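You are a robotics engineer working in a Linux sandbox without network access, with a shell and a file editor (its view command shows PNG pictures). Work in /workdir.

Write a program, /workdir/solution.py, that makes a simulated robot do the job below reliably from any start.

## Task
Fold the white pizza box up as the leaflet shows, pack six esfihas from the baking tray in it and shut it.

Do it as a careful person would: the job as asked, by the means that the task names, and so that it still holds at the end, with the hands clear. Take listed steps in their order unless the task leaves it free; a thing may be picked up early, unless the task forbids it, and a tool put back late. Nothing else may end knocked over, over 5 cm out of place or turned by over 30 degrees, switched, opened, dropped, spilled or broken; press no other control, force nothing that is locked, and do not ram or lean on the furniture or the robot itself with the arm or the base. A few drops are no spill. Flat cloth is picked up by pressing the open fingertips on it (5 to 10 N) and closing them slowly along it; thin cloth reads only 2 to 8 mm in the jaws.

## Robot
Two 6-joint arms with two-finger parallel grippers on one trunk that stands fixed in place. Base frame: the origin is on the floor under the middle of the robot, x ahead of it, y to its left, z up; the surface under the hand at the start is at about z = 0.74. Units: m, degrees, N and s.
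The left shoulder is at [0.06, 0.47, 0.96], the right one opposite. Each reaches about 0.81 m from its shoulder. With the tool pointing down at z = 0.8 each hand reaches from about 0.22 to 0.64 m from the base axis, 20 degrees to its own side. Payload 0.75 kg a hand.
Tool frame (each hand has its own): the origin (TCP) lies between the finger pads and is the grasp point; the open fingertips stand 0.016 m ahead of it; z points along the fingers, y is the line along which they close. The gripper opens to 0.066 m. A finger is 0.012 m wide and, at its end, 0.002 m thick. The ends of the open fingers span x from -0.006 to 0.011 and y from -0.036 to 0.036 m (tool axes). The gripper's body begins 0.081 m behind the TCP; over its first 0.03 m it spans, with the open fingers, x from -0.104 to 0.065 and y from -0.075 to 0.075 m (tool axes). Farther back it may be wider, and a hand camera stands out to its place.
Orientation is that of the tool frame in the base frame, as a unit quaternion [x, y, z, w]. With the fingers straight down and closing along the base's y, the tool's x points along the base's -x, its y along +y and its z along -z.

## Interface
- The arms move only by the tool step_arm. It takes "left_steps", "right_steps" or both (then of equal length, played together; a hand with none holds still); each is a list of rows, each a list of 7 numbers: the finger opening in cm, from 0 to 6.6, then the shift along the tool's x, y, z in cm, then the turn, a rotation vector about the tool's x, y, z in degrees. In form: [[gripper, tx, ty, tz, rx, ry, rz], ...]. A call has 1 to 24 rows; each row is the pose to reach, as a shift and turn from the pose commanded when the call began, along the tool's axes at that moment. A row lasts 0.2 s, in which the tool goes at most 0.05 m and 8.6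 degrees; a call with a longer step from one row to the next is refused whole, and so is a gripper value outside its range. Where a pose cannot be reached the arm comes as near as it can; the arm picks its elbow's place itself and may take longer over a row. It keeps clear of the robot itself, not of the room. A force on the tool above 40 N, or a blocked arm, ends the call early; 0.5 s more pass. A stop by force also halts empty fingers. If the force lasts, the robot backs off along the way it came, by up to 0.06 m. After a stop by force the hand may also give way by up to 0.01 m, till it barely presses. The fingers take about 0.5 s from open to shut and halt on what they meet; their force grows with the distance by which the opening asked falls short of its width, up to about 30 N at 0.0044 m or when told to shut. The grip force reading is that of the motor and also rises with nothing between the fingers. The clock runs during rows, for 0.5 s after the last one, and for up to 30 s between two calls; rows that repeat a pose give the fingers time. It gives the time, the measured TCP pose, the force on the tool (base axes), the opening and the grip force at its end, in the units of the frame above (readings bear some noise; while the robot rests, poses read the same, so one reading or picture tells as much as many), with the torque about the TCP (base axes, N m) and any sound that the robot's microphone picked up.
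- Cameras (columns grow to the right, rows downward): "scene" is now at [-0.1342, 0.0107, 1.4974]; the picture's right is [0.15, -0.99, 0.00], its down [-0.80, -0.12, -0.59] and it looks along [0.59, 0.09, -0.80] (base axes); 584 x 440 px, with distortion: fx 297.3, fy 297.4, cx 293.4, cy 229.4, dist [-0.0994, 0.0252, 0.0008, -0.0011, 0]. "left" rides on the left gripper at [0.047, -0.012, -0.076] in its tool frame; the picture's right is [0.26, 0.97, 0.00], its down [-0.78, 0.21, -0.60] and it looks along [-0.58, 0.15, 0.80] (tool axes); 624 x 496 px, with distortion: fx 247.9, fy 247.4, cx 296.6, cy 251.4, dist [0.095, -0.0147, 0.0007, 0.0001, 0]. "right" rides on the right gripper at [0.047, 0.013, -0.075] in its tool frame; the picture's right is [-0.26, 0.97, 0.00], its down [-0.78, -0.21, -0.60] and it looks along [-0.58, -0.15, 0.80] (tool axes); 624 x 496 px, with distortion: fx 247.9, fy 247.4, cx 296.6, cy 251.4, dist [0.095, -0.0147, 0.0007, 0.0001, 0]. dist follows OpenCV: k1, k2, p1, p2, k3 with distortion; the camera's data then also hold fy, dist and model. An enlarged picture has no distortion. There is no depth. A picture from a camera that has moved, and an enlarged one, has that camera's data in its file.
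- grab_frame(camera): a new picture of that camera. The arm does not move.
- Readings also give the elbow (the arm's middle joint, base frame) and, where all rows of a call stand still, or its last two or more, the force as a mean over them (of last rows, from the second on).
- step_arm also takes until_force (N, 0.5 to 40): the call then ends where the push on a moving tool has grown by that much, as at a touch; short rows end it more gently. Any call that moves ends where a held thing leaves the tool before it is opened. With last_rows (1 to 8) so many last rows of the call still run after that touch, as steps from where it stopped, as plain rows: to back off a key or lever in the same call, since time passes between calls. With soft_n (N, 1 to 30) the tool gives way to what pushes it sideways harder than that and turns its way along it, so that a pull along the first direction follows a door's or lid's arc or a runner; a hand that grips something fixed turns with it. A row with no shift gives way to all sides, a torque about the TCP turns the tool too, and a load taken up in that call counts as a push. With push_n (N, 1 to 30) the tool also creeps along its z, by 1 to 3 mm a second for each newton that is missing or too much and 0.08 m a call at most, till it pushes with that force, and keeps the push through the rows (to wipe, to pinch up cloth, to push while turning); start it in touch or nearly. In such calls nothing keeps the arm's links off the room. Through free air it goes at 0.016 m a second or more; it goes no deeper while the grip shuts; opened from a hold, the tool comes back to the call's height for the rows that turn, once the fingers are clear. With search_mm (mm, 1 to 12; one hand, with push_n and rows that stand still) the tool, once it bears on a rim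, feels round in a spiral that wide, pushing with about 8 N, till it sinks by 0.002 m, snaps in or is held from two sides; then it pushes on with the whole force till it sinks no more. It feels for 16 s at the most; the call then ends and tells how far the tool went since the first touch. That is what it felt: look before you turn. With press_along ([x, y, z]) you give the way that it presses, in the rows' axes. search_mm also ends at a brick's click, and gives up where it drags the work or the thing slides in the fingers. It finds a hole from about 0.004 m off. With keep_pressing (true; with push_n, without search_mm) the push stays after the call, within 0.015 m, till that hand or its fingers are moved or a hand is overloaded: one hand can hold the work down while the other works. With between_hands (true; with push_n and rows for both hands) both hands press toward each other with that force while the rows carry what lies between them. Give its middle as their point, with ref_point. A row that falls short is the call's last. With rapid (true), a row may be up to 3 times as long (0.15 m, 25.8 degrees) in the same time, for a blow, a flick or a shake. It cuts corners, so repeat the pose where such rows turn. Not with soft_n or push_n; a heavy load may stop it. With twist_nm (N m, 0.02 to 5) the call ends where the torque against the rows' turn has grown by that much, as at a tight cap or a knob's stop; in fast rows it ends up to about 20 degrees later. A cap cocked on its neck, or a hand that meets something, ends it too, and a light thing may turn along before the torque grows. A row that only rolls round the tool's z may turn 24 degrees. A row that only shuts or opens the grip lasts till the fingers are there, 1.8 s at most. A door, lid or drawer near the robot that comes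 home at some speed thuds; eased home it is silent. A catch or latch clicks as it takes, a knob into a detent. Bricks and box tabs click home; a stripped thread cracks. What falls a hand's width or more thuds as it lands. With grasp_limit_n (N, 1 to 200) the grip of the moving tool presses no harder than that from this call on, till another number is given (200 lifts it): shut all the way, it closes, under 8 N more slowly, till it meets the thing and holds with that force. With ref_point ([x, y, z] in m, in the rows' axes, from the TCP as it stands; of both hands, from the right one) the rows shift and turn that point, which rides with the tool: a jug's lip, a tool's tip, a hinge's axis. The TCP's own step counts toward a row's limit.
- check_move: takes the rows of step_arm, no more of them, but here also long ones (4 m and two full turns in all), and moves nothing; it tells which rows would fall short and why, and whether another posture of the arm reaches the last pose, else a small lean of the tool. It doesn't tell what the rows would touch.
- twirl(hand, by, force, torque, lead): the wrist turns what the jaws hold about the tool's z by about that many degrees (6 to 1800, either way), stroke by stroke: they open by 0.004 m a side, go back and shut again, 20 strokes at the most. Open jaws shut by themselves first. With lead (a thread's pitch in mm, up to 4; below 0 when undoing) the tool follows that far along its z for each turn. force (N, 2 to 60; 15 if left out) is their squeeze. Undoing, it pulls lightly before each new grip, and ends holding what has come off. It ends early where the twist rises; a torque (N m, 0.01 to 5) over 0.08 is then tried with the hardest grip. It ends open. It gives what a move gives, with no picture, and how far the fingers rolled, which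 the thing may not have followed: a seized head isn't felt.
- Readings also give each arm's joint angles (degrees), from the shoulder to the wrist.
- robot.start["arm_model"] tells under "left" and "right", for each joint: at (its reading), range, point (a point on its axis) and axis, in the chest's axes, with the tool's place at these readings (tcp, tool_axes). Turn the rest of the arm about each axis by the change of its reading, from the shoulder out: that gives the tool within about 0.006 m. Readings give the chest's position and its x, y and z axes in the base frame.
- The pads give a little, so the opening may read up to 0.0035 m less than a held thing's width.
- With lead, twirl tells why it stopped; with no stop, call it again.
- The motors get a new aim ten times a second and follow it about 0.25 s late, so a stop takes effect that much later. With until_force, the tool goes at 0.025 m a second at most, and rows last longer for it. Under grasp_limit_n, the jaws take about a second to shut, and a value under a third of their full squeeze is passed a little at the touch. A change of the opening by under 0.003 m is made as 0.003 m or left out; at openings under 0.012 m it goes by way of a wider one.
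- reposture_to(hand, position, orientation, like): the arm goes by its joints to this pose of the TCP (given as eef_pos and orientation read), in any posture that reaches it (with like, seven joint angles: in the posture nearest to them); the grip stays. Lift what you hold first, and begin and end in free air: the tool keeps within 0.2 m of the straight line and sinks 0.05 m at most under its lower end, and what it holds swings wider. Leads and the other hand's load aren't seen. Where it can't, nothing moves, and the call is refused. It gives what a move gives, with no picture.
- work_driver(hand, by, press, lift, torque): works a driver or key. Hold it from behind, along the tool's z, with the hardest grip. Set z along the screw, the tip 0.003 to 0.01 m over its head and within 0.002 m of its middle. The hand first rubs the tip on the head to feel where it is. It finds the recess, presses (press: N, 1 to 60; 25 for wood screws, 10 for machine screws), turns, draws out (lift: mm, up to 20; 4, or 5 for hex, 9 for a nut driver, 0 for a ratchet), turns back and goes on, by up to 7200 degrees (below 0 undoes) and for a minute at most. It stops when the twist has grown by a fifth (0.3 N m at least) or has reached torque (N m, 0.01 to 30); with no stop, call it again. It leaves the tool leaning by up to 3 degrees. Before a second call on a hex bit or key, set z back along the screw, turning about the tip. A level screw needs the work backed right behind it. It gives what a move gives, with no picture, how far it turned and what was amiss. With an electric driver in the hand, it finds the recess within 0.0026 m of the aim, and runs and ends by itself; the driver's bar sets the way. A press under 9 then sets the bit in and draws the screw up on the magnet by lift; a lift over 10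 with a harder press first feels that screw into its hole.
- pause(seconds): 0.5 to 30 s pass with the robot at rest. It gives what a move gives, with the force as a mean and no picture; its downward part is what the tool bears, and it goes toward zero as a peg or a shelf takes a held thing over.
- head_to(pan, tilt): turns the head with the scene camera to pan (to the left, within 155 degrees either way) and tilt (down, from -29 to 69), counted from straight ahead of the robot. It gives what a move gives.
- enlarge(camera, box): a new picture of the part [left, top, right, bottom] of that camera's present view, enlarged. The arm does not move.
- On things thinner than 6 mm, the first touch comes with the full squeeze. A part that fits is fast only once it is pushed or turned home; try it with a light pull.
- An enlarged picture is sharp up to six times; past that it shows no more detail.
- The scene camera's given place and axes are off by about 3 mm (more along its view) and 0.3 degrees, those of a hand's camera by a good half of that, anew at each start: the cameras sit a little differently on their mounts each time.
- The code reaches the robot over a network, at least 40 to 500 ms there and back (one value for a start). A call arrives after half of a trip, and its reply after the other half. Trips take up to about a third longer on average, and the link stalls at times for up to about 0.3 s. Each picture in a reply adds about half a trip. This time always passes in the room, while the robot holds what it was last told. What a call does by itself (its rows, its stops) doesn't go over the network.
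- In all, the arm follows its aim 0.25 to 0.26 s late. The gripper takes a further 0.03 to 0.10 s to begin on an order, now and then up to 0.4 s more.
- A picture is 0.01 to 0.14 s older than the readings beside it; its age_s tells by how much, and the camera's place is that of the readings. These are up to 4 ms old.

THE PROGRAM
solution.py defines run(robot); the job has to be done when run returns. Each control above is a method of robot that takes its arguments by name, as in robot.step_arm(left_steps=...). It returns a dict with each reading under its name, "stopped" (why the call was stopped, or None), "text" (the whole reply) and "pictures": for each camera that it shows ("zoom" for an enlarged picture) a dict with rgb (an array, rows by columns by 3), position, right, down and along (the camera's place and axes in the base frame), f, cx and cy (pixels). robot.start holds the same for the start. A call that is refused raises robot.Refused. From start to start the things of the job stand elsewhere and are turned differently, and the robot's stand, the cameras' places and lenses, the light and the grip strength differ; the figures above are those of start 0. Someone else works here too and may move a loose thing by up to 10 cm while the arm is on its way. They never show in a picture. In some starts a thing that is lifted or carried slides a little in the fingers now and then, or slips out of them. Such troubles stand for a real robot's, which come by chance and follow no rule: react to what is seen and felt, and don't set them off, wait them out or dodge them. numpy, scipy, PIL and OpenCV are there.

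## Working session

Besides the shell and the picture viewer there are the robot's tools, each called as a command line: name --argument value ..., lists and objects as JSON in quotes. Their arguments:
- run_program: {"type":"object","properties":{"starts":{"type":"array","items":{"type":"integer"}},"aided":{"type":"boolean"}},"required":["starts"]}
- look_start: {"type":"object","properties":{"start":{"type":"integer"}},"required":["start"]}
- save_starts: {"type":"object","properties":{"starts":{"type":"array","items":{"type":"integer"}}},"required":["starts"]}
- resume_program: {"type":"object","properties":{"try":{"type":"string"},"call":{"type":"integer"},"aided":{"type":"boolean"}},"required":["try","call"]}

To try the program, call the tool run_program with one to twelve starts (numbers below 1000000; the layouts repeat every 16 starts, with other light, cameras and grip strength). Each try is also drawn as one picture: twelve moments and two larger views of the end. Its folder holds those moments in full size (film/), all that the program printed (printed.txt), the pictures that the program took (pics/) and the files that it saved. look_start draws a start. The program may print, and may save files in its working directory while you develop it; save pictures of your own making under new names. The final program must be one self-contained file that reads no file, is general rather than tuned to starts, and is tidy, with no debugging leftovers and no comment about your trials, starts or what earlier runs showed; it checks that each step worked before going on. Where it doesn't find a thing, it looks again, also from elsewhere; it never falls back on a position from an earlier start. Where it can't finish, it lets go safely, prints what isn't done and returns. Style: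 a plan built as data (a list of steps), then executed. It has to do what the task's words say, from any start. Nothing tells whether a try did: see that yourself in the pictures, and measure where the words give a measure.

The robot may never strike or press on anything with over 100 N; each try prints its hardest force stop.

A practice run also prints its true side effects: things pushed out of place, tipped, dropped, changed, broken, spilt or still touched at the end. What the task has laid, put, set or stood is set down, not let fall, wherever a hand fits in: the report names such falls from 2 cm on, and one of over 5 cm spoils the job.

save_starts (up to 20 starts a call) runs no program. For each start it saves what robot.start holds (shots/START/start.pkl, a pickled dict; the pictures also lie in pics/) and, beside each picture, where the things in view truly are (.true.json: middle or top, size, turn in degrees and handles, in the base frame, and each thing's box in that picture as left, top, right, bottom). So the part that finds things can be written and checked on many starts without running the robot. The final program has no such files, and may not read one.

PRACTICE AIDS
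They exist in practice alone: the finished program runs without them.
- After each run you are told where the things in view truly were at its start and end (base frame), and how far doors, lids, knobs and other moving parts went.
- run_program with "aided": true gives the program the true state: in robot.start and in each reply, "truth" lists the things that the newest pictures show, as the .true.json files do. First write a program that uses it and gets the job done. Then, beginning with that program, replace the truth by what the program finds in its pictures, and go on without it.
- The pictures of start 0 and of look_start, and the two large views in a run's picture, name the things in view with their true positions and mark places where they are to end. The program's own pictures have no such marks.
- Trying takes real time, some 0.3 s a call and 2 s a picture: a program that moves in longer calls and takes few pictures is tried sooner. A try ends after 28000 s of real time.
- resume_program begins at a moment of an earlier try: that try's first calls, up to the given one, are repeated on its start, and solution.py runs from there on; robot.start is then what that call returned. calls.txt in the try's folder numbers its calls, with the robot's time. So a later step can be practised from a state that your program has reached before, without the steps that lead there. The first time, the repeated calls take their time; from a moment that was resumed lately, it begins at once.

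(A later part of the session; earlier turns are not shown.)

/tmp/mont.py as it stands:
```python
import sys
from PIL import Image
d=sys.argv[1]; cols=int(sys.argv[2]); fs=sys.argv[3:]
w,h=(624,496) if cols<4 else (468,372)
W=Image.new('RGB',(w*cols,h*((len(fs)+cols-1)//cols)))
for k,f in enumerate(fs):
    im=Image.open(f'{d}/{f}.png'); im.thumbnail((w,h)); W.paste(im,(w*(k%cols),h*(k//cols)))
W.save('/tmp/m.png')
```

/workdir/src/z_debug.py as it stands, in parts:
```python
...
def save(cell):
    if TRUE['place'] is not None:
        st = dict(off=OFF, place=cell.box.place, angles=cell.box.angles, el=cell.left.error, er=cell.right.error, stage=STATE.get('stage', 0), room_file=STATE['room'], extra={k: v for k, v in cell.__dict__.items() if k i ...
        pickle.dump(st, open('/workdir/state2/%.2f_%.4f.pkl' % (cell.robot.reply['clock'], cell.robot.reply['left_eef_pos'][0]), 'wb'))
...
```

View /tmp/m.png

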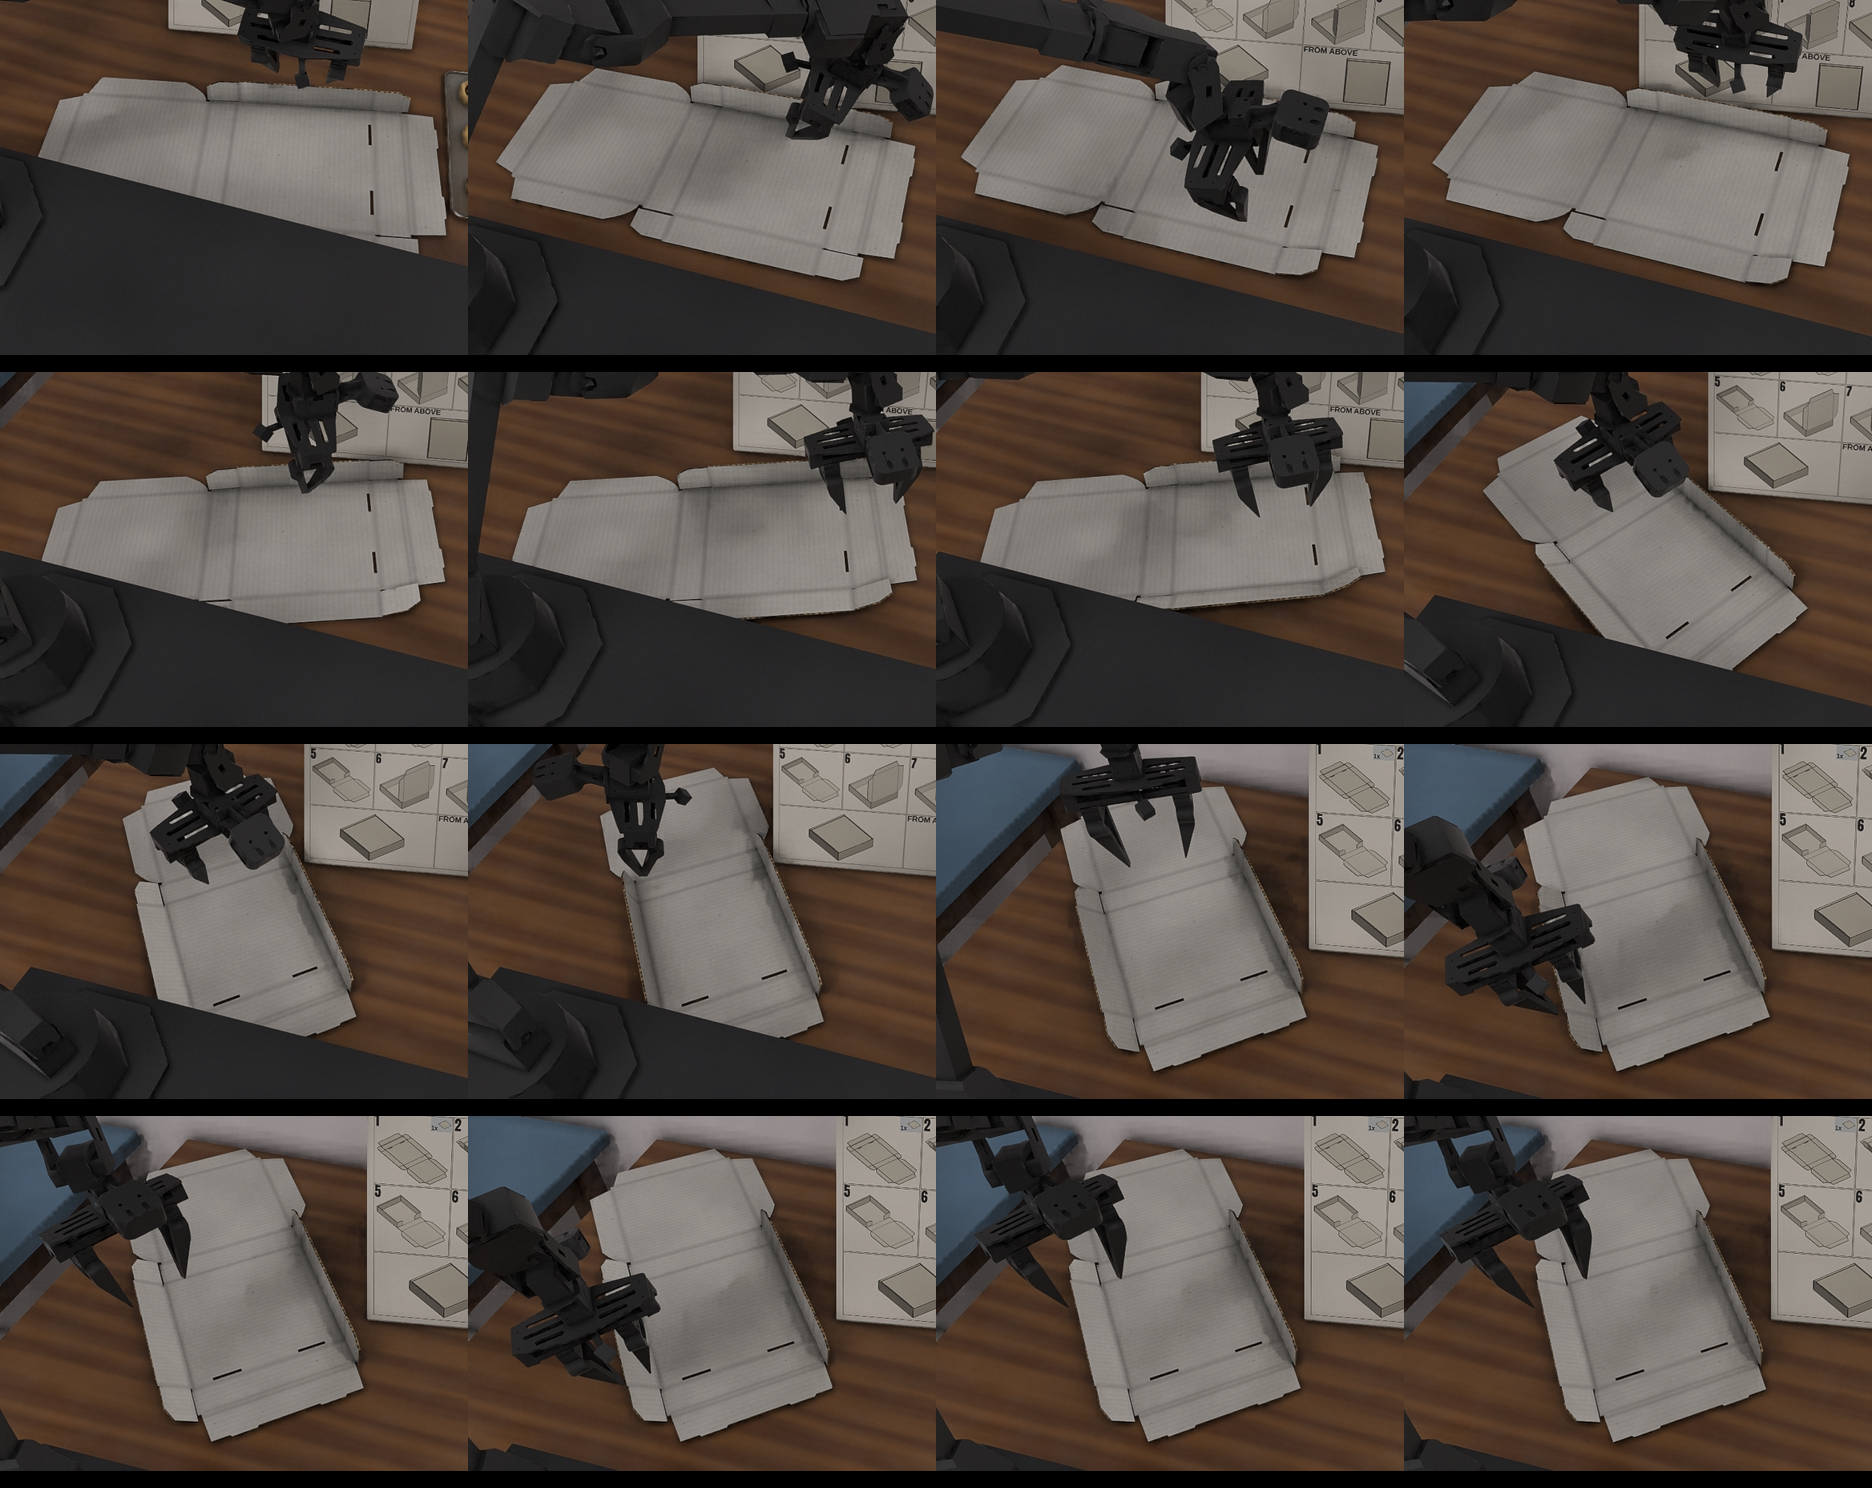

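```bash
cd /workdir; ls runs/138_start307/pics | grep png | tr '\n' ' ' | grep -o "372_zoom.*460_zoom"; python3 /tmp/mont.py runs/138_start307/pics 3 405_zoom 406_left 424_zoom 421_left 423_left 427_zoom 428_left 437_left 442_left
```

```text
372_zoom.png 375_zoom.png 376_left.png 386_left.png 387_zoom.png 390_zoom.png 391_left.png 401_left.png 402_zoom.png 405_zoom.png 406_left.png 420_left.png 423_left.png 424_zoom.png 427_zoom.png 428_left.png 437_left.png 438_zoom.png 441_zoom.png 442_left.png 454_left.png 456_left.png 457_zoom.png 460_zoomTraceback (most recent call last):
  File "/tmp/mont.py", line 7, in <module>
    im=Image.open(f'{d}/{f}.png'); im.thumbnail((w,h)); W.paste(im,(w*(k%cols),h*(k//cols)))
    fp = builtins.open(filename, "rb")
FileNotFoundError: [Errno 2] No such file or directory: 'runs/138_start307/pics/421_left.png'
```

View /tmp/m.png

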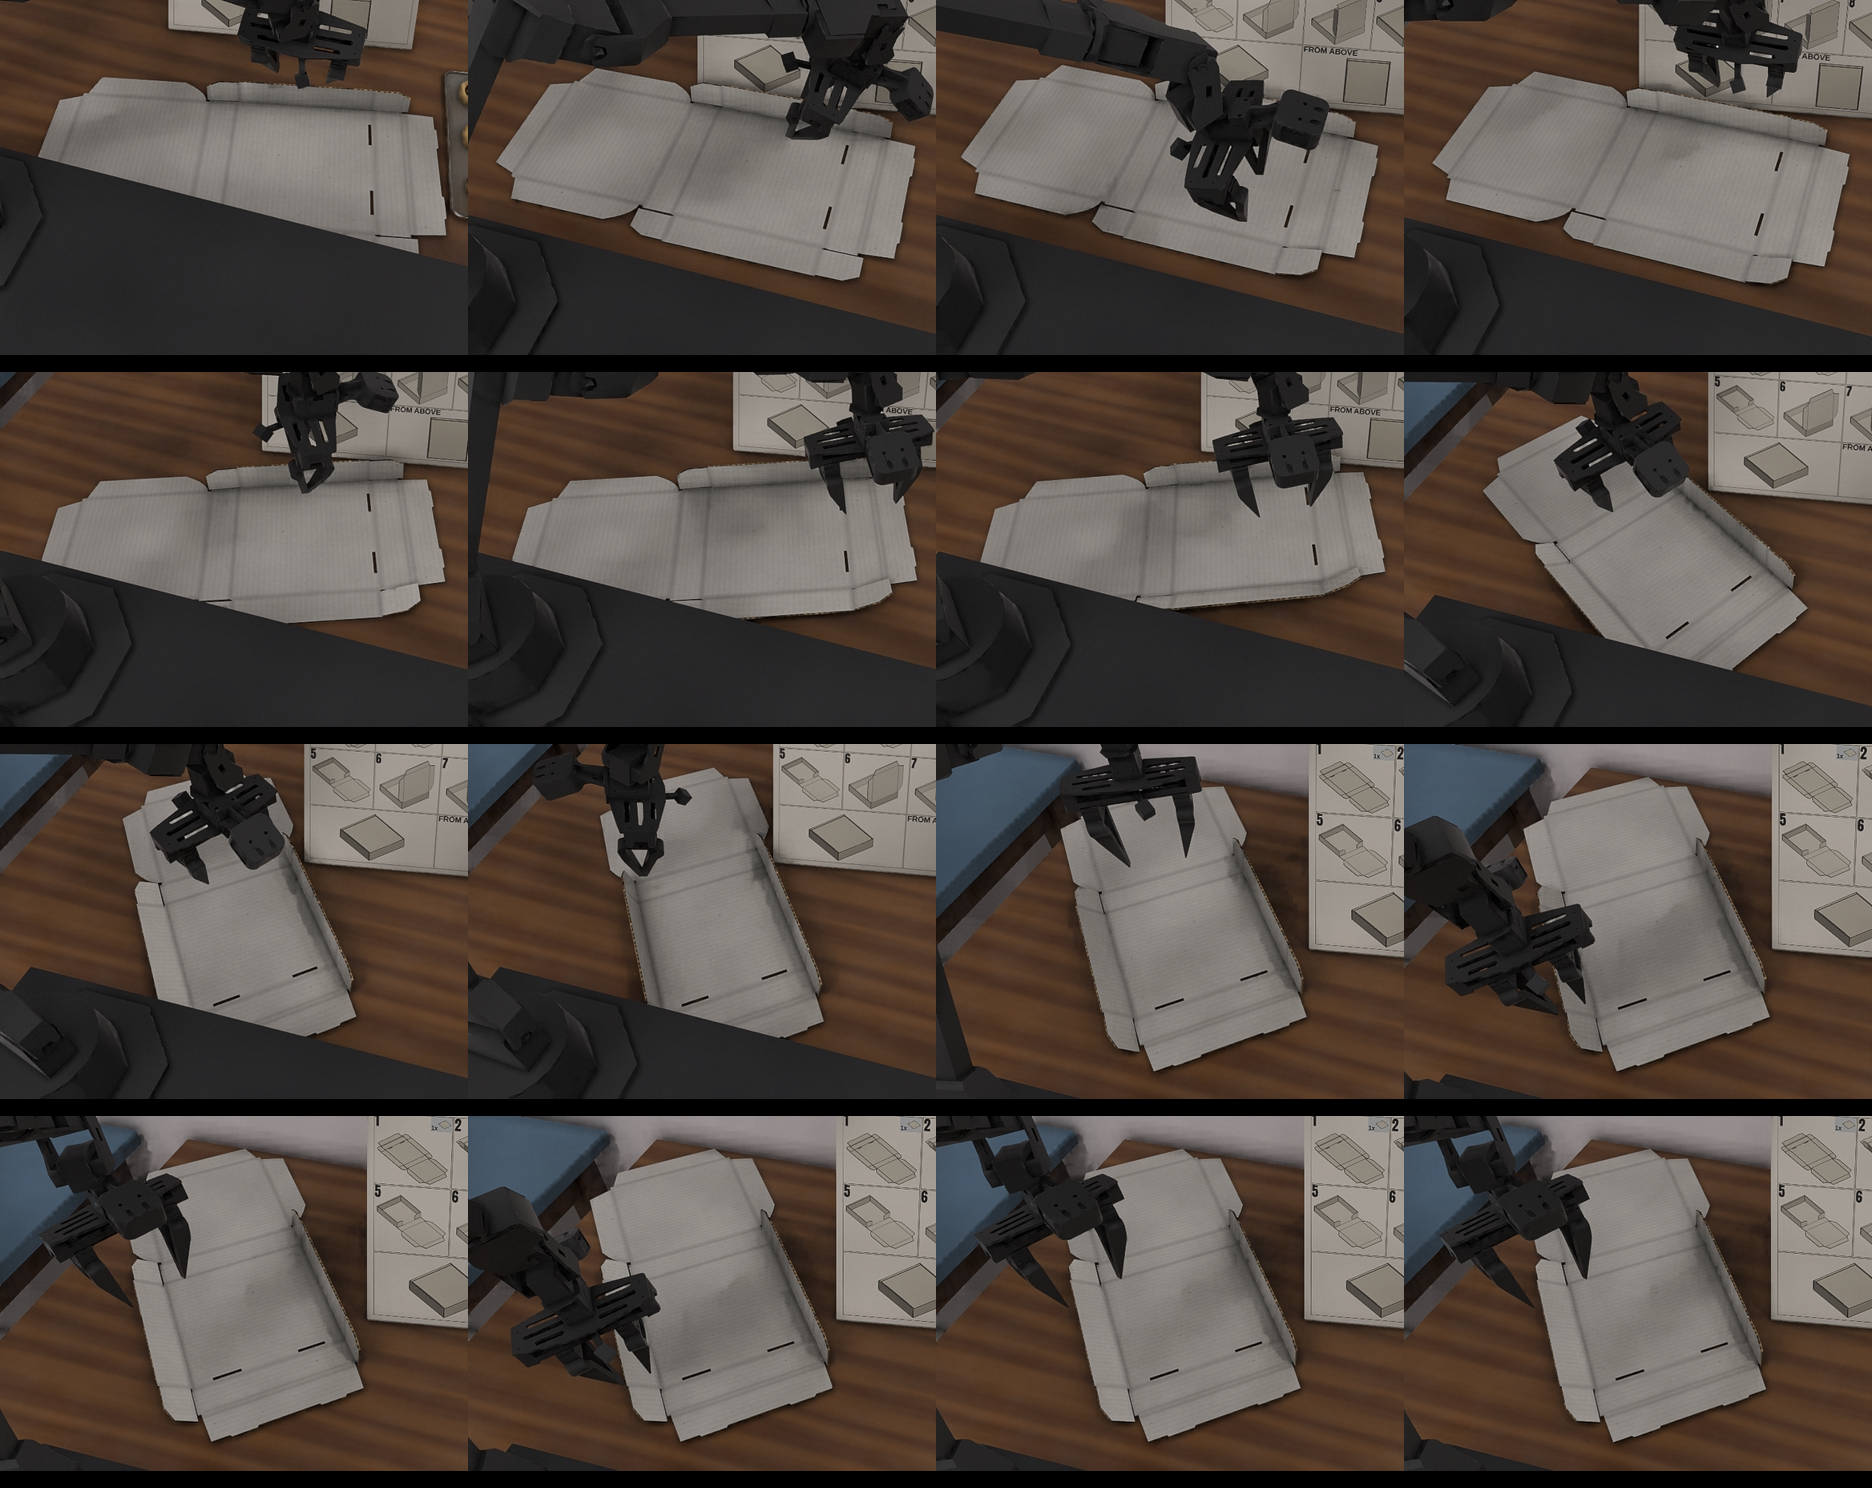

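```bash
cd /workdir/src; cat c_vision.py
```

```text
# ---------------------------------------------------------------- seeing

class View:
    """A picture without distortion, its camera's pose, and maps of how bright and how brown it is."""

    def __init__(self, picture, room, slack=4.0, correct=lambda *pose: pose):
        self.f, self.centre = float(picture['f']), np.array([picture['cx'], picture['cy']], float)
        rgb = np.ascontiguousarray(picture['rgb'][..., :3])
        if picture.get('dist') is not None:
            lens = np.array([[self.f, 0, self.centre[0]], [0, picture.get('fy', self.f), self.centre[1]], [0, 0, 1]])
            square = lens.copy()
            square[1, 1] = self.f
            rgb = cv2.undistort(rgb, lens, np.array(picture['dist'], float), None, square)
        self.rgb = cv2.GaussianBlur(rgb.astype(np.float32), (0, 0), 0.6)
        self.stated = (1000 * np.array(picture['position'], float),
                       np.column_stack([unit(picture[k]) for k in ('right', 'down', 'along')]))
        self.eye, self.axes = correct(*self.stated)
        self.slack, self.shift = slack, np.zeros(3)  # how far the camera may be off, and how far it has been moved
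        # White is the brightest of what lies well below the horizon.
        coarse = np.stack(np.meshgrid(np.arange(0, rgb.shape[1], 3), np.arange(0, rgb.shape[0], 3)), -1)
        downward = unit(self.rays(coarse))[..., 2] < -0.35
        below = self.rgb[::3, ::3][downward]
        self.rgb /= below[below[:, 2] >= np.percentile(below[:, 2], 95)].mean(0)
        red, self.light = self.rgb[..., 0], np.ascontiguousarray(self.rgb[..., 2])
        self.brown = (red - self.light) / (red + self.light + np.float32(0.1))
        # What is white in front of the bare table must be card (1), and what is brown cannot be (-1).
        self.bare = cv2.resize(np.float32(room.is_bare(self.on_level(coarse, TABLE)) & downward), rgb.shape[1::-1])
        self.card = self.bare * np.clip((self.light - 0.35) / 0.15, 0, 1) * (self.brown < 0.1) - (self.brown > 0.15)
        thin = np.ones((5, 5))
        self.solid = (cv2.erode(self.card, thin).clip(0) + cv2.dilate(self.card, thin).clip(-1, 0))[::3, ::3]

    def shifted(self, shift):
        view = copy(self)
        view.eye, view.shift = self.eye + shift, self.shift + shift
        return view

    def project(self, points):
        p = (points - self.eye) @ self.axes
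        return p[..., :2] / np.maximum(p[..., 2:], 1) * self.f + self.centre

    def rays(self, pixels):
        p = (pixels - self.centre) / self.f
        return np.concatenate([p, np.ones_like(p[..., :1])], -1) @ self.axes.T

    def on_level(self, pixels, z):
        rays = self.rays(np.asarray(pixels, float))
        return self.eye + rays * (z - self.eye[2]) / np.minimum(rays[..., 2:], -1e-3)

    def covers(self, pixels, border=3):
        return ((pixels > border) & (pixels < np.array(self.light.shape[::-1]) - 1 - border)).all(-1)

    @staticmethod
    def sample(image, pixels):
        if not pixels.size:
            return np.zeros(pixels.shape[:2])
        return cv2.remap(image, pixels.astype(np.float32), None, cv2.INTER_LINEAR, borderMode=cv2.BORDER_CONSTANT)


Edges = namedtuple('Edges', 'points panel pixels normals weights')


def expected_edges(view, box, panels=None):
    """The points where a white face should end against the table or a cut edge, with normals off the face."""
    frames = box.frames()
    chosen = slice(None) if panels is None else panels[SLABS.panel]
    panel = SLABS.panel[chosen]
    points = np.einsum('nij,nj->ni', frames[0][panel], SLABS.points[chosen]) + frames[1][panel]
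    pixels = view.project(points)
    along = view.project(points + np.einsum('nij,nj->ni', frames[0][panel], SLABS.tangents[chosen])) - pixels
    scale = view.f / np.linalg.norm(points - view.eye, axis=1)
    normals, weights = unit(along[:, ::-1] * [1, -1]), np.minimum(1, np.linalg.norm(along, axis=1) / scale)
    keep = view.covers(pixels) & (view.f < scale * 2.2 * ((points - view.eye) @ view.axes[:, 2]))

    def beside(*offsets):
        rays = view.rays(np.vstack([pixels[keep] + offset * normals[keep] for offset in offsets]))
        return box.shows(view.eye, rays, frames).reshape(len(offsets), -1)

    before, after = beside(-0.3, 0.3)
    normals[keep] *= np.where(after == WHITE, -1, 1)[:, None]
    keep[keep] = before + after == WHITE + BROWN
    # What is seen edge on is too thin to be told from its neighbours.
    keep[keep] = (beside(-3.5, -1.5, 1.2).T == (WHITE, WHITE, BROWN)).all(1)
    return Edges(*(a[keep] for a in (points, panel, pixels, normals, weights)))


def edge_evidence(view, edges, reach):
    """Across each edge: offsets in pixels, the step from card to brown there, and whether it should be in sight."""
    offsets = np.arange(-reach - 2, reach + 2.1, 0.5)
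    line = edges.pixels[:, None] + edges.normals[:, None] * offsets[:, None]
    beside = edges.normals[:, None, ::-1] * [1.5, -1.5]
    light, brown = (sum(view.sample(image, line + k * beside) for k in (-1, 0, 1)) / 3
                    for image in (view.light, view.brown))
    inside, browner = light[:, 1:-7], np.maximum(brown[:, 6:-2], brown[:, 8:]) - brown[:, :-8]
    lit = (light[:, 2:-6] - light[:, 6:-2]) / (inside + 0.05) * np.clip(browner / 0.08, 0, 1)
    shaded = 1.5 * (brown[:, 6:-2] - brown[:, 2:-6]) * (brown[:, :-8] < 0.1) * (inside < 0.55)
    step = np.maximum(lit * np.clip((inside - 0.3) / 0.1, 0, 1), shaded * np.clip((inside - 0.15) / 0.1, 0, 1))
    behind_robot = ((light < 0.38) & (brown < 0.06)).mean(1) > 0.4
    return offsets[4:-4], step, view.sample(view.bare, line[:, -1:])[:, 0] * ~behind_robot


def edge_tally(view, box, panels=None):
    """For each panel, how many of its expected edge points are in the picture, and how many should be."""
    edges = expected_edges(view, box, panels)
    _, step, in_sight = edge_evidence(view, edges, 2)
    found = np.clip(step.max(1) / 0.2, 0, 1)
    return np.array([np.bincount(edges.panel, edges.weights * count, len(NAMES))
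                     for count in (found, np.maximum(found, in_sight))], float)


def covered(view, box):
    """How well the box's silhouette covers card and keeps off the table, in square centimetres."""
    points, mask = box.rim(), np.zeros(view.solid.shape, np.uint8)
    ahead = (points - view.eye) @ view.axes[:, 2] > 30
    pixels = np.round(view.project(points) / 3).astype(np.int32)
    for panel in np.unique(SLABS.panel[ahead]):
        cv2.fillConvexPoly(mask, cv2.convexHull(pixels[ahead & (SLABS.panel == panel)]), 1)
    return view.solid[mask > 0].sum() * (0.3 * (view.eye[2] - TABLE) / view.f) ** 2


Matches = namedtuple('Matches', 'points panel gradients misses weights')


def match_edges(view, box, reach):
    """Edge points with their miss in pixels, and the miss's gradient for a shift of each point."""
    edges = expected_edges(view, box)
    offsets, step, _ = edge_evidence(view, edges, reach)
    best = (np.minimum(step, 0.2 + 0.2 * step) * (1 - 0.3 * (offsets / reach) ** 2)).argmax(1)
    rows = np.arange(len(best))
    low, peak, high = (step[rows, np.clip(best + k, 0, len(offsets) - 1)] for k in (-1, 0, 1))
    misses = -offsets[best] - np.clip(0.25 * (high - low) / np.maximum(2 * peak - low - high, 1e-3), -0.5, 0.5)
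    slant = (edges.normals * (edges.pixels - view.centre)).sum(1)
    depth = (edges.points - view.eye) @ view.axes[:, 2]
    gradients = np.c_[edges.normals * view.f, -slant] @ view.axes.T / depth[:, None]
    weights = edges.weights * np.clip((peak - 0.06) / 0.1, 0, 1)
    return Matches(edges.points, edges.panel, gradients, misses, weights)


def swing_columns(matches, axes, pivots):
    """Change of each miss per degree that the points swing about each of these axes."""
    moved = np.cross(axes, matches.points[:, None] - pivots)
    return np.radians(np.einsum('nkj,nj->nk', moved, matches.gradients))


def robust_step(columns, misses, weights, scale, offset, spread):
    """Least-squares change that discounts far misses, under a prior that wants the offset undone."""
    change = np.zeros(columns.shape[1])
    for width in (2 * scale, scale, scale):
        left = misses + columns @ change
        weighted = columns.T * weights / (1 + (left / width) ** 2) ** 2 / (2 * scale) ** 2
        change = -np.linalg.solve(weighted @ columns + np.diag(spread ** -2.0),
                                  weighted @ misses + offset / spread ** 2)
    return change


def align_camera(view, box):
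    """Move a view's camera until the box's edges fit, and note how firmly they hold it."""
    eye, axes = view.eye, view.axes
    for reach in (40, 30, 20, 12, 8, 5, 3, 2, 2):
        matches = match_edges(view, box, reach)
        columns = -np.c_[matches.gradients, swing_columns(matches, np.eye(3), view.eye)]
        offset = np.r_[view.eye - eye, turn_of(view.axes @ axes.T)]
        change = robust_step(columns, matches.misses, matches.weights, 0.25 * reach, offset, np.repeat([12.0, 4], 3))
        view.eye, view.axes = view.eye + change[:3], turn(change[3:]) @ view.axes
    scatter = 4 * np.linalg.inv(columns.T * matches.weights @ columns + 1e-3 * np.eye(6))
    view.firmness = np.linalg.inv(np.linalg.cholesky(scatter + np.diag(np.repeat([0.7, 0.15], 3) ** 2)))
    return Fit([view], box).agreement() > 0.6


class Fit(namedtuple('Fit', 'views box')):
    """A box and the pictures that it is matched to."""

    def tally(self, panels=None):
        return sum(edge_tally(view, self.box, panels) for view in self.views)

    def agreement(self):
        """The share of the expected edges that is seen."""
        found, due = self.tally().sum(1)
        return found / (due + 10)

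    def merit(self, panels=None):
        """How well the box explains the pictures, by its edges and by its silhouette."""
        return self.tally(panels).sum(1) @ (1, -0.5) + sum(
            3 * covered(view, self.box) - np.sum((view.shift / view.slack) ** 2) for view in self.views)

    def searched(self, radius, swing, pitch):
        """With the box at the place where, in the first picture, its outline has card inside and table outside."""
        view, box = self.views[0], self.box
        edges = expected_edges(view, box)
        if len(edges.points) < 10:
            return self
        scale = view.f / np.linalg.norm(edges.points - view.eye, axis=1, keepdims=True)
        card = cv2.GaussianBlur(view.card, (0, 0), max(1.0, pitch * scale.mean() / 3))
        pixels = np.vstack([edges.pixels + edges.normals * scale * k * pitch for k in (-0.8, 0.8)])
        face = box.shows(view.eye, view.rays(pixels)) != BROWN
        points = view.on_level(pixels, np.tile(edges.points[:, 2:], (2, 1)))
        every = max(1, len(points) // 400)
        points, signs = box.to_box(points)[::every], (face - face.mean())[::every] / (face.var() + 0.01)
        shifts = np.arange(-radius, radius + 1, pitch)
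        shifts = np.stack(np.meshgrid(shifts, shifts, [0]), -1).reshape(-1, 3)
        best = (-np.inf, None)
        for yaw in np.arange(-swing, swing + 0.1, pitch / 3):
            moved = Box(box.place + [0, 0, yaw]).to_world(points) + shifts[:, None]
            scores = view.sample(card, view.project(moved)) @ signs / len(signs)
            scores -= 1e-4 * (np.linalg.norm(shifts, axis=1) + abs(yaw))
            best = max(best, (scores.max(), (*shifts[scores.argmax()][:2], yaw)))
        return Fit(self.views, Box(box.place + best[1], box.angles))

    def refined(self, spread, reaches, leeway=(30, 30, 10)):
        """With place, angles and cameras fitted to the edges, sought within each of these reaches in turn.

        The spread tells how far each angle may be from the given one, the leeway the same for the place.
        """
        views, box, count = self.views, self.box.copy(), len(NAMES) + 2
        spread = np.r_[leeway, spread[1:], np.repeat([view.slack for view in views], 3)]
        for reach in reaches:
            parts = []
            for view, own in zip(views, np.eye(len(views))):
                matches = match_edges(view, box, reach)
                swings = swing_columns(matches, *box.frames()[2:]) * CARRIES.T[matches.panel]
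                parts.append((np.c_[matches.gradients[:, :2], swings, -np.kron(own, matches.gradients)],
                              matches.misses, matches.weights))
            offset = np.concatenate([box.place - self.box.place, (box.angles - self.box.angles)[1:]]
                                    + [view.shift for view in views])
            change = robust_step(*map(np.concatenate, zip(*parts)), 0.25 * reach, offset, spread)
            box.place += change[:3]
            box.angles[1:] += change[3:count]
            views = [view.shifted(shift) for view, shift in zip(views, change[count:].reshape(-1, 3))]
        return Fit(views, box)

    def scanned(self, name, span):
        """With one crease at the angle within this span that explains the pictures best."""
        panels, now = CARRIES[NAMES.index(name)], self.box[name]
        fits = [Fit(self.views, self.box.bent({name: now + change}))
                for change in np.arange(-span, span + 1, 1 if name in LONG else 3) if -13 < now + change < 127]
        return max(fits + [self], key=lambda fit: fit.merit(panels) - min(4, abs(fit.box[name] - now) / 5))

    def rescanned(self, names):
        """With these creases sought through their whole range."""
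        fit, loose = self, np.isin(NAMES, names)
        for span in (120, 12):
            for name in names:
                fit = fit.scanned(name, span)
            fit = fit.refined(np.where(loose, GIVE, FIXED), (5, 3))
        return fit.refined(np.where(loose, 2 * GIVE, GIVE), (5, 3, 2, 2))


def with_parents(names):
    """These creases and those that they hang on, from the base outward."""
    parts = {part for name in names for part in lineage(name)[:1 if name in LONG else 3]}
    return [name for name in NAMES[1:] if name in parts]


def locate(views, box, outcomes):
    """Match the box to pictures, after a move that may have left its creases at any of these angles."""
    guesses, fits = [box.bent(outcome) for outcome in outcomes] + [box], []
    worked = with_parents(name for outcome in outcomes for name in outcome)
    loose = np.isin(NAMES, worked)

    def worth(fit):
        surprise = [np.minimum(abs(fit.box.angles - guess.angles) / 3, np.where(loose, 8, 20)) for guess in guesses]
        return fit.merit() - np.sum(surprise, 1).min()

    for searches in ([(0, 0, 5), (25, 6, 5)], [(130, 30, 10)]):
        for guess, search in product(guesses, searches):
            fit = Fit(views, guess).searched(*search).refined(np.where(loose, GIVE, FIXED), (12, 8, 5))
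            fits.append(fit.refined(np.where(loose, 2 * GIVE, GIVE), (5, 3, 2, 2)))
        best = max(fits, key=worth)
        found, due = best.tally()
        for names in filter(None, (worked, with_parents(np.array(NAMES)[due - 2 * found > 8]))):
            best = max(best, best.rescanned(names), key=worth)
        fits = [best]
        if best.agreement() > 0.75:
            break
    surprises = np.sum(~loose & (abs(best.box.angles - box.angles) > 20))
    if best.agreement() > 0.55 + 0.08 * min(3, surprises):
        # A slight change in a crease that was left alone is taken for noise.
        return Box(best.box.place, np.where(loose | (abs(best.box.angles - box.angles) > GIVE / 2),
                                            best.box.angles, box.angles))


def find_esfihas(view, middle, radius):
    """The middles of the dark fillings in light crusts that lie round this point."""
    span = np.arange(-radius, radius + 1, 1.5)
    grid = np.stack(np.meshgrid(middle[0] + span, middle[1] + span, [TABLE + 14]), -1)[:, :, 0]
    pixels = view.project(grid)
    rgb, food = view.sample(view.rgb, pixels), view.sample(view.brown, pixels) > 0.15
    offsets = 1.5 * np.mgrid[-24:25, -24:25]
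    distance, quarters = np.hypot(*offsets), [(a * offsets[0] >= 0) & (b * offsets[1] >= 0)
                                              for a, b in product((1, -1), repeat=2)]

    def ring(image, inner, outer, part=True):
        kernel = (distance >= inner) & (distance < outer) & part
        return cv2.filter2D(image.astype(np.float32), -1, kernel / kernel.sum(), borderType=cv2.BORDER_CONSTANT)

    yellow = rgb[..., 1] - rgb[..., 2]
    crust, filling = np.min([ring(yellow, 16, 24, part) for part in quarters], 0), ring(yellow, 0, 12)
    likeness = (crust - filling) / (ring(rgb[..., 0], 0, 24) + 0.1) * ring(food, 0, 23) ** 3
    score = likeness + 0.5 * (ring(food, 20, 26) - ring(food, 26, 32)) * (likeness > 0.015)
    peaks = (score == ndimage.maximum_filter(score, 25)) & (score > 0.2) & (likeness > 0.02)
    return list(grid[peaks][np.argsort(-score[peaks])])
```

```bash
cd /workdir; python3 /tmp/mont.py runs/138_start307/pics 4 420_left 423_left 427_zoom 428_left 437_left 438_zoom 442_left 454_left
```

```text
(no output)
```

View /tmp/m.png

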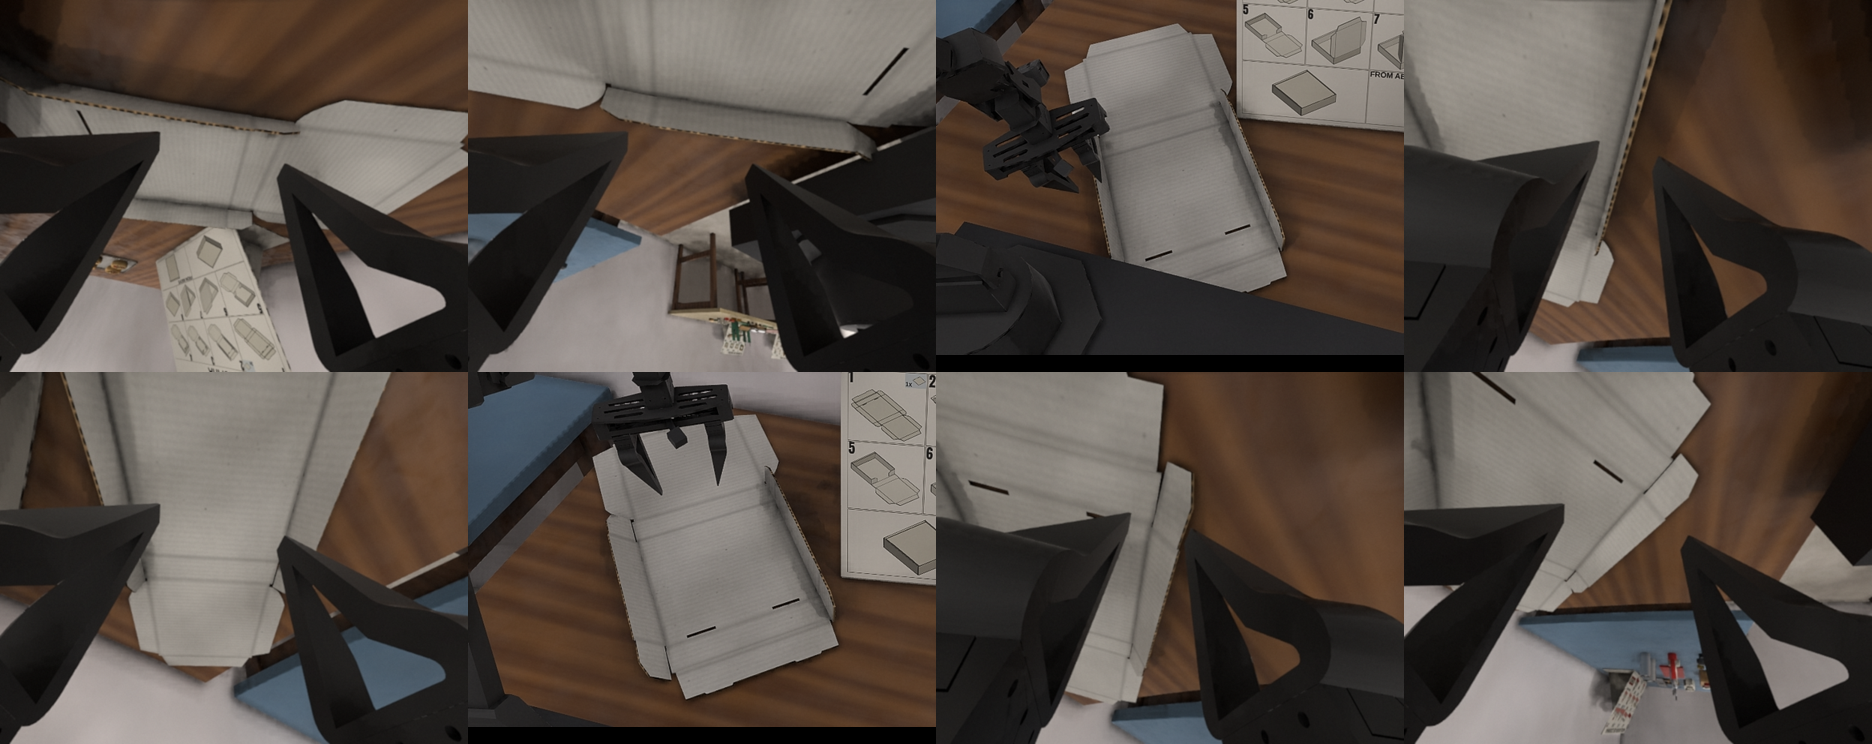

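```bash
cd /workdir/src; cat e_room.py; sed -n 1,200p b_model.py
```

```text
# ---------------------------------------------------------------- the room

GRID = np.stack(np.meshgrid(np.arange(0, 1000, 5.0), np.arange(-700, 1200, 5.0), [TABLE], indexing='ij'), -1)[:, :, 0]


def distance_from(mask):
    """Distance from a region of the grid, below zero inside it."""
    return 5 * (ndimage.distance_transform_edt(~mask) - ndimage.distance_transform_edt(mask))


def convex(mask):
    corners = cv2.convexHull(np.argwhere(mask)[:, ::-1].astype(np.int32))
    return cv2.fillConvexPoly(np.zeros(mask.shape, np.uint8), corners, 1) > 0


def main_part(mask, weights):
    """The connected part of a mask that holds the most weight."""
    labels, count = ndimage.label(mask)
    totals = ndimage.sum(weights, labels, range(1, count + 1))
    if not np.any(totals):
        raise Retry('the table, the leaflet or the tray is not seen')
    return labels == 1 + np.argmax(totals)


class Room:
    """How far each spot on the table's level is from the table's edge, the leaflet and the tray."""

    def __init__(self):
        self.edge = self.tray = np.full(GRID.shape[:2], 999.0)
        self.leaflet = self.front = 520 - GRID[..., 0]
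        self.flank = -self.edge  # the leaflet's foot has a front and two flanks

    def survey(self, view, box, esfihas):
        pixels = view.project(GRID)
        light, brown = view.sample(view.light, pixels), view.sample(view.brown, pixels)
        card = box.shows(view.eye, (GRID - view.eye).reshape(-1, 3)).reshape(light.shape) != BROWN
        card = ndimage.binary_dilation(card, iterations=3)
        bare = ndimage.binary_opening((brown > 0.18) | card, iterations=3)
        bare, table = main_part(bare, card), np.zeros_like(bare)
        (x0, x1), (y0, y1) = (
            (int(np.percentile(part.argmax(0), 40)), len(part) - int(np.percentile(part[::-1].argmax(0), 40)))
            for part in (bare[:, bare.sum(0) > 30], bare.T[:, bare.sum(1) > 60]))
        table[x0:x1, y0:y1] = True
        things = ndimage.binary_opening(table & ~((brown > 0.18) | card), iterations=2)
        food = np.zeros_like(table)
        for esfiha in esfihas:
            food |= np.linalg.norm((GRID - esfiha)[..., :2], axis=-1) < 45
        self.edge = -distance_from(table) - 10
        self.tray = distance_from(convex(main_part(things & (distance_from(food) < 60) | food, food)))
        self.leaflet = distance_from(convex(main_part(things & (self.tray > 0), (light > 0.55) & (self.edge > 0))))
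        sheet = GRID[self.leaflet < 0]
        left, right = (sheet[(sheet @ (-1, 0.7 * side, 0)).argmax()] for side in (1, -1))
        along = unit(left - right)
        self.front = (GRID - left) @ np.cross(UP, along)
        self.flank = np.maximum((GRID - left) @ along, (right - GRID) @ along)

    @staticmethod
    def at(field, points):
        index = np.clip(np.round((points - GRID[0, 0])[..., :2] / 5).astype(int), 0, np.array(field.shape) - 1)
        return field[index[..., 0], index[..., 1]]

    def is_bare(self, points):
        return np.min([self.at(field, points) for field in (self.edge, self.leaflet, self.tray)], 0) > 0

    def for_hand(self, points):
        """How far points of a hand are from the leaning leaflet and, where they are low, from the table's edge."""
        height = points[..., 2] - TABLE
        leaflet = np.maximum.reduce([self.at(self.front, points) + 0.5 * height - 8,
                                     self.at(self.flank, points) - 35, height - 290])
        return np.minimum(leaflet, np.maximum(self.at(self.edge, points), 3 * (height - 8)))

    def for_box(self, box, places, rises=False):
        """The box's room at each of these places; what lies low and stays so fits under the robot's platform."""
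        def placed(points):
            return np.c_[places[:, :2], 0 * places[:, 0]][:, None] + points @ about(2, -places[:, 2])

        outline = box.to_box(box.rim())[::12]
        rim, middles = placed(outline), placed(np.array([(0, 0, 0), (0, 250, 0)], float))
        platform = rim[..., 0] - np.where((outline[:, 2] > 50) | rises, 187, 105)
        clear = np.minimum.reduce([self.at(self.leaflet, rim) - 10, self.at(self.tray, rim) - 5, platform])
        return np.minimum(clear.min(-1), (self.at(self.edge, middles) - [45, 10]).min(-1))


# ---------------------------------------------------------------- the blank

CARD = 3.0
SIDE_U, WALL_V, EAR_V, WING_U, FLAP_V = 101.5, 106.5, 103.0, 97.5, 350.5
SIDE, FRONT, TOP, INNER, BACK, WING = 41.8, 42.8, 7.3, 38.9, 43.5, 34.0

Panel = namedtuple('Panel', 'parent hinge out outlines')


def mirrored(half):
    return half + [(-u, v) for u, v in reversed(half)]


def blank_panels():
    """The flat blank: each panel's parent, hinge point, outward direction and convex outlines."""
    tab = [(39, -195.5), (40, -198.5), (71, -198.5), (72, -195.5)]
    panels = {
        'base': Panel(None, (0, 0), (0, 1), [mirrored([(SIDE_U, -WALL_V), (SIDE_U, WALL_V)])]),
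        'front wall': Panel('base', (0, -WALL_V), (0, -1), [mirrored([(101.3, -149.3), (101.3, -WALL_V)])]),
        'wall top': Panel('front wall', (0, -149.3), (0, -1), [mirrored([(98, -156.6), (98.5, -149.3)])]),
        'inner wall': Panel('wall top', (0, -156.6), (0, -1),
                            [mirrored([(95.5, -195.5), (98, -156.6)]), tab, [(-u, v) for u, v in tab]]),
        'back wall': Panel('base', (0, WALL_V), (0, 1), [mirrored([(100.5, WALL_V), (100.5, 150)])]),
        'lid': Panel('back wall', (0, 150), (0, 1), [mirrored([(WING_U, 150), (WING_U, FLAP_V)])]),
        'flap': Panel('lid', (0, FLAP_V), (0, 1), [mirrored([(92.5, FLAP_V), (80.5, 385)])]),
    }
    for name, s in (('near', -1), ('far', 1)):
        for part, parent, hinge, out, outline in (
                ('side', 'base', (SIDE_U, 0), (1, 0),
                 [(SIDE_U, -EAR_V), (143.3, -EAR_V), (143.3, EAR_V), (SIDE_U, EAR_V)]),
                ('front ear', name + ' side', (122.5, -EAR_V), (0, -1),
                 [(103.5, -EAR_V), (103.5, -157.7), (131.5, -157.7), (141.5, -137), (141.5, -EAR_V)]),
                ('back ear', name + ' side', (122.5, EAR_V), (0, 1),
                 [(103.5, EAR_V), (141.5, EAR_V), (141.5, 133), (131.5, 152.8), (103.5, 152.8)]),
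                ('wing', 'lid', (WING_U, 250), (1, 0),
                 [(WING_U, 155.5), (104, 157.5), (113, 166), (123, 178), (131.5, 192.5), (131.5, 330),
                  (WING_U, 344)])):
            panels[name + ' ' + part] = Panel(parent, (s * hinge[0], hinge[1]), (s * out[0], out[1]),
                                              [[(s * u, v) for u, v in outline]])
    return panels


PANELS = blank_panels()
NAMES = list(PANELS)


def lineage(name):
    return [name] + lineage(PANELS[name].parent) if name else []


# CARRIES[k, i]: the crease of panel k swings panel i.
CARRIES = np.array([[k in lineage(i) for i in NAMES] for k in NAMES])
LONG = 'back wall', 'lid'  # the creases that swing the whole lid
# How far each crease may have moved between two looks without being worked.
GIVE, FIXED = np.where(np.isin(NAMES, LONG), 1.0, 3.0), np.full(len(NAMES), 0.01)


BROWN, WHITE, DARK = range(3)  # the table and cut edges are brown


class Slabs:
    """The panels as convex slabs in the flat blank, with sample points along their edges."""

    def __init__(self):
        planes, white, self.owner, samples = [], [], [], []
        for index, name in enumerate(NAMES):
            creases = [p for n, p in PANELS.items() if p.parent and name in (n, p.parent)]
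            for outline in PANELS[name].outlines:
                corners = np.array([(u, v, CARD / 2) for u, v in outline], float)
                faces = [(0, 0, 1, CARD), (0, 0, -1, 0)]
                plain = [True, True]
                for a, b in zip(corners, np.roll(corners, -1, 0)):
                    along = unit(b - a)
                    out = np.cross(along, UP)
                    out *= np.sign(out @ (a - corners.mean(0)))
                    crease = any(abs(np.dot(a[:2] - p.hinge, p.out)) + abs(np.dot(b[:2] - p.hinge, p.out)) < 0.1
                                 for p in creases)
                    faces.append((*out, out @ a + crease))
                    plain.append(crease)
                    length = np.linalg.norm(b - a)
                    count = int(round(length / 6))
                    samples += [(*(a + along * length * (i + 0.5) / count + out * crease + UP * z), *along, index)
                                for i in range(count) for z in (-CARD / 2, CARD / 2)]
                planes.append(faces + faces[:1] * (9 - len(faces)))
                white.append(plain + plain[:1] * (9 - len(plain)))
                self.owner.append(index)
        self.planes, self.white, samples = np.array(planes, float), np.array(white), np.array(samples)
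        self.points, self.tangents, self.panel = samples[:, :3], samples[:, 3:6], samples[:, 6].astype(int)


SLABS = Slabs()


class Box:
    """Where the box stands (x, y, yaw) and how far each crease is bent."""

    def __init__(self, place, angles=None):
        self.place = np.array(place, float)
        self.angles = np.zeros(len(NAMES)) if angles is None else np.array(angles, float)

    def __getitem__(self, name):
        """A crease's angle, or the sum of several."""
        return self.angles[NAMES.index(name)] if isinstance(name, str) else sum(self[part] for part in name)

    def copy(self):
        return Box(self.place, self.angles)

    def bent(self, angles):
        """A copy with these creases at other angles."""
        return Box(self.place, [angles.get(name, angle) for name, angle in zip(NAMES, self.angles)])

    def is_like(self, other, leeway=7):
        moved, bent = abs(self.place - other.place) * (1, 1, 2.3), abs(self.angles - other.angles)
        return moved.max() < leeway and bent.max() < 12

    @property
    def origin(self):
        return np.array([self.place[0], self.place[1], TABLE])

    @property
    def axes(self):
        return about(2, self.place[2])

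    def to_world(self, points):
        return self.origin + np.asarray(points, float) @ self.axes.T

    def to_box(self, points):
        return (points - self.origin) @ self.axes

    def frames(self):
        """Each panel's rotation and shift from the flat blank, and its crease's axis and point."""
        R, t, axes, pivots = [self.axes], [self.origin], [UP], [self.origin]
        for name, angle in zip(NAMES[1:], self.angles[1:]):
            panel = PANELS[name]
            k = NAMES.index(panel.parent)
            axis, hinge = np.array([panel.out[1], -panel.out[0], 0.0]), np.array([*panel.hinge, CARD / 2])
            axes.append(R[k] @ axis)
            pivots.append(R[k] @ hinge + t[k])
            R.append(R[k] @ turn(axis * angle))
            t.append(pivots[-1] - R[-1] @ hinge)
        return np.array(R), np.array(t), np.array(axes), np.array(pivots)

    def rim(self, names=NAMES):
        """Points along the edges of these panels."""
        R, t = self.frames()[:2]
        chosen = np.isin(SLABS.panel, [NAMES.index(n) for n in names])
        panel = SLABS.panel[chosen]
        return np.einsum('nij,nj->ni', R[panel], SLABS.points[chosen]) + t[panel]

    def shows(self, eye, rays, frames=None):
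        """What these rays from the eye first meet: a white face, a face turned down and dark, or neither."""
        R, t = (a[SLABS.owner] for a in (frames or self.frames())[:2])
        normals = np.einsum('sij,spj->spi', R, SLABS.planes[..., :3])
        gap = SLABS.planes[..., 3] + np.einsum('spi,si->sp', normals, t - eye)
        slope = normals.astype(np.float32) @ rays.T.astype(np.float32) + np.float32(1e-9)
        depth = gap.astype(np.float32)[..., None] / slope
        entering = np.where(slope < 0, depth, np.float32(0))
        first = entering.max(1)
        first[(first >= np.where(slope > 0, depth, np.float32(1e9)).min(1)) | (first <= 0)] = np.inf
        slab, ray = first.argmin(0), np.arange(len(rays))
        plane = entering[slab, :, ray].argmax(1)
        face = np.isfinite(first[slab, ray]) & SLABS.white[slab, plane]
        return np.where(face, np.where(normals[slab, plane, 2] > -0.22, WHITE, DARK), BROWN)
```

```bash
cd /workdir; python3 -c "
from PIL import Image
a=Image.open('runs/138_start307/pics/423_left.png').crop((400,90,624,300)).resize((672,630),Image.LANCZOS).point(lambda v:min(255,int((v/255)**.6*255)))
b=Image.open('runs/138_start307/pics/420_left.png').crop((0,60,224,270)).resize((672,630),Image.LANCZOS).point(lambda v:min(255,int((v/255)**.6*255)))
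W=Image.new('RGB',(1344,630));W.paste(a,(0,0));W.paste(b,(672,0));W.save('/tmp/m.png')"
```

```text
(no output)
```

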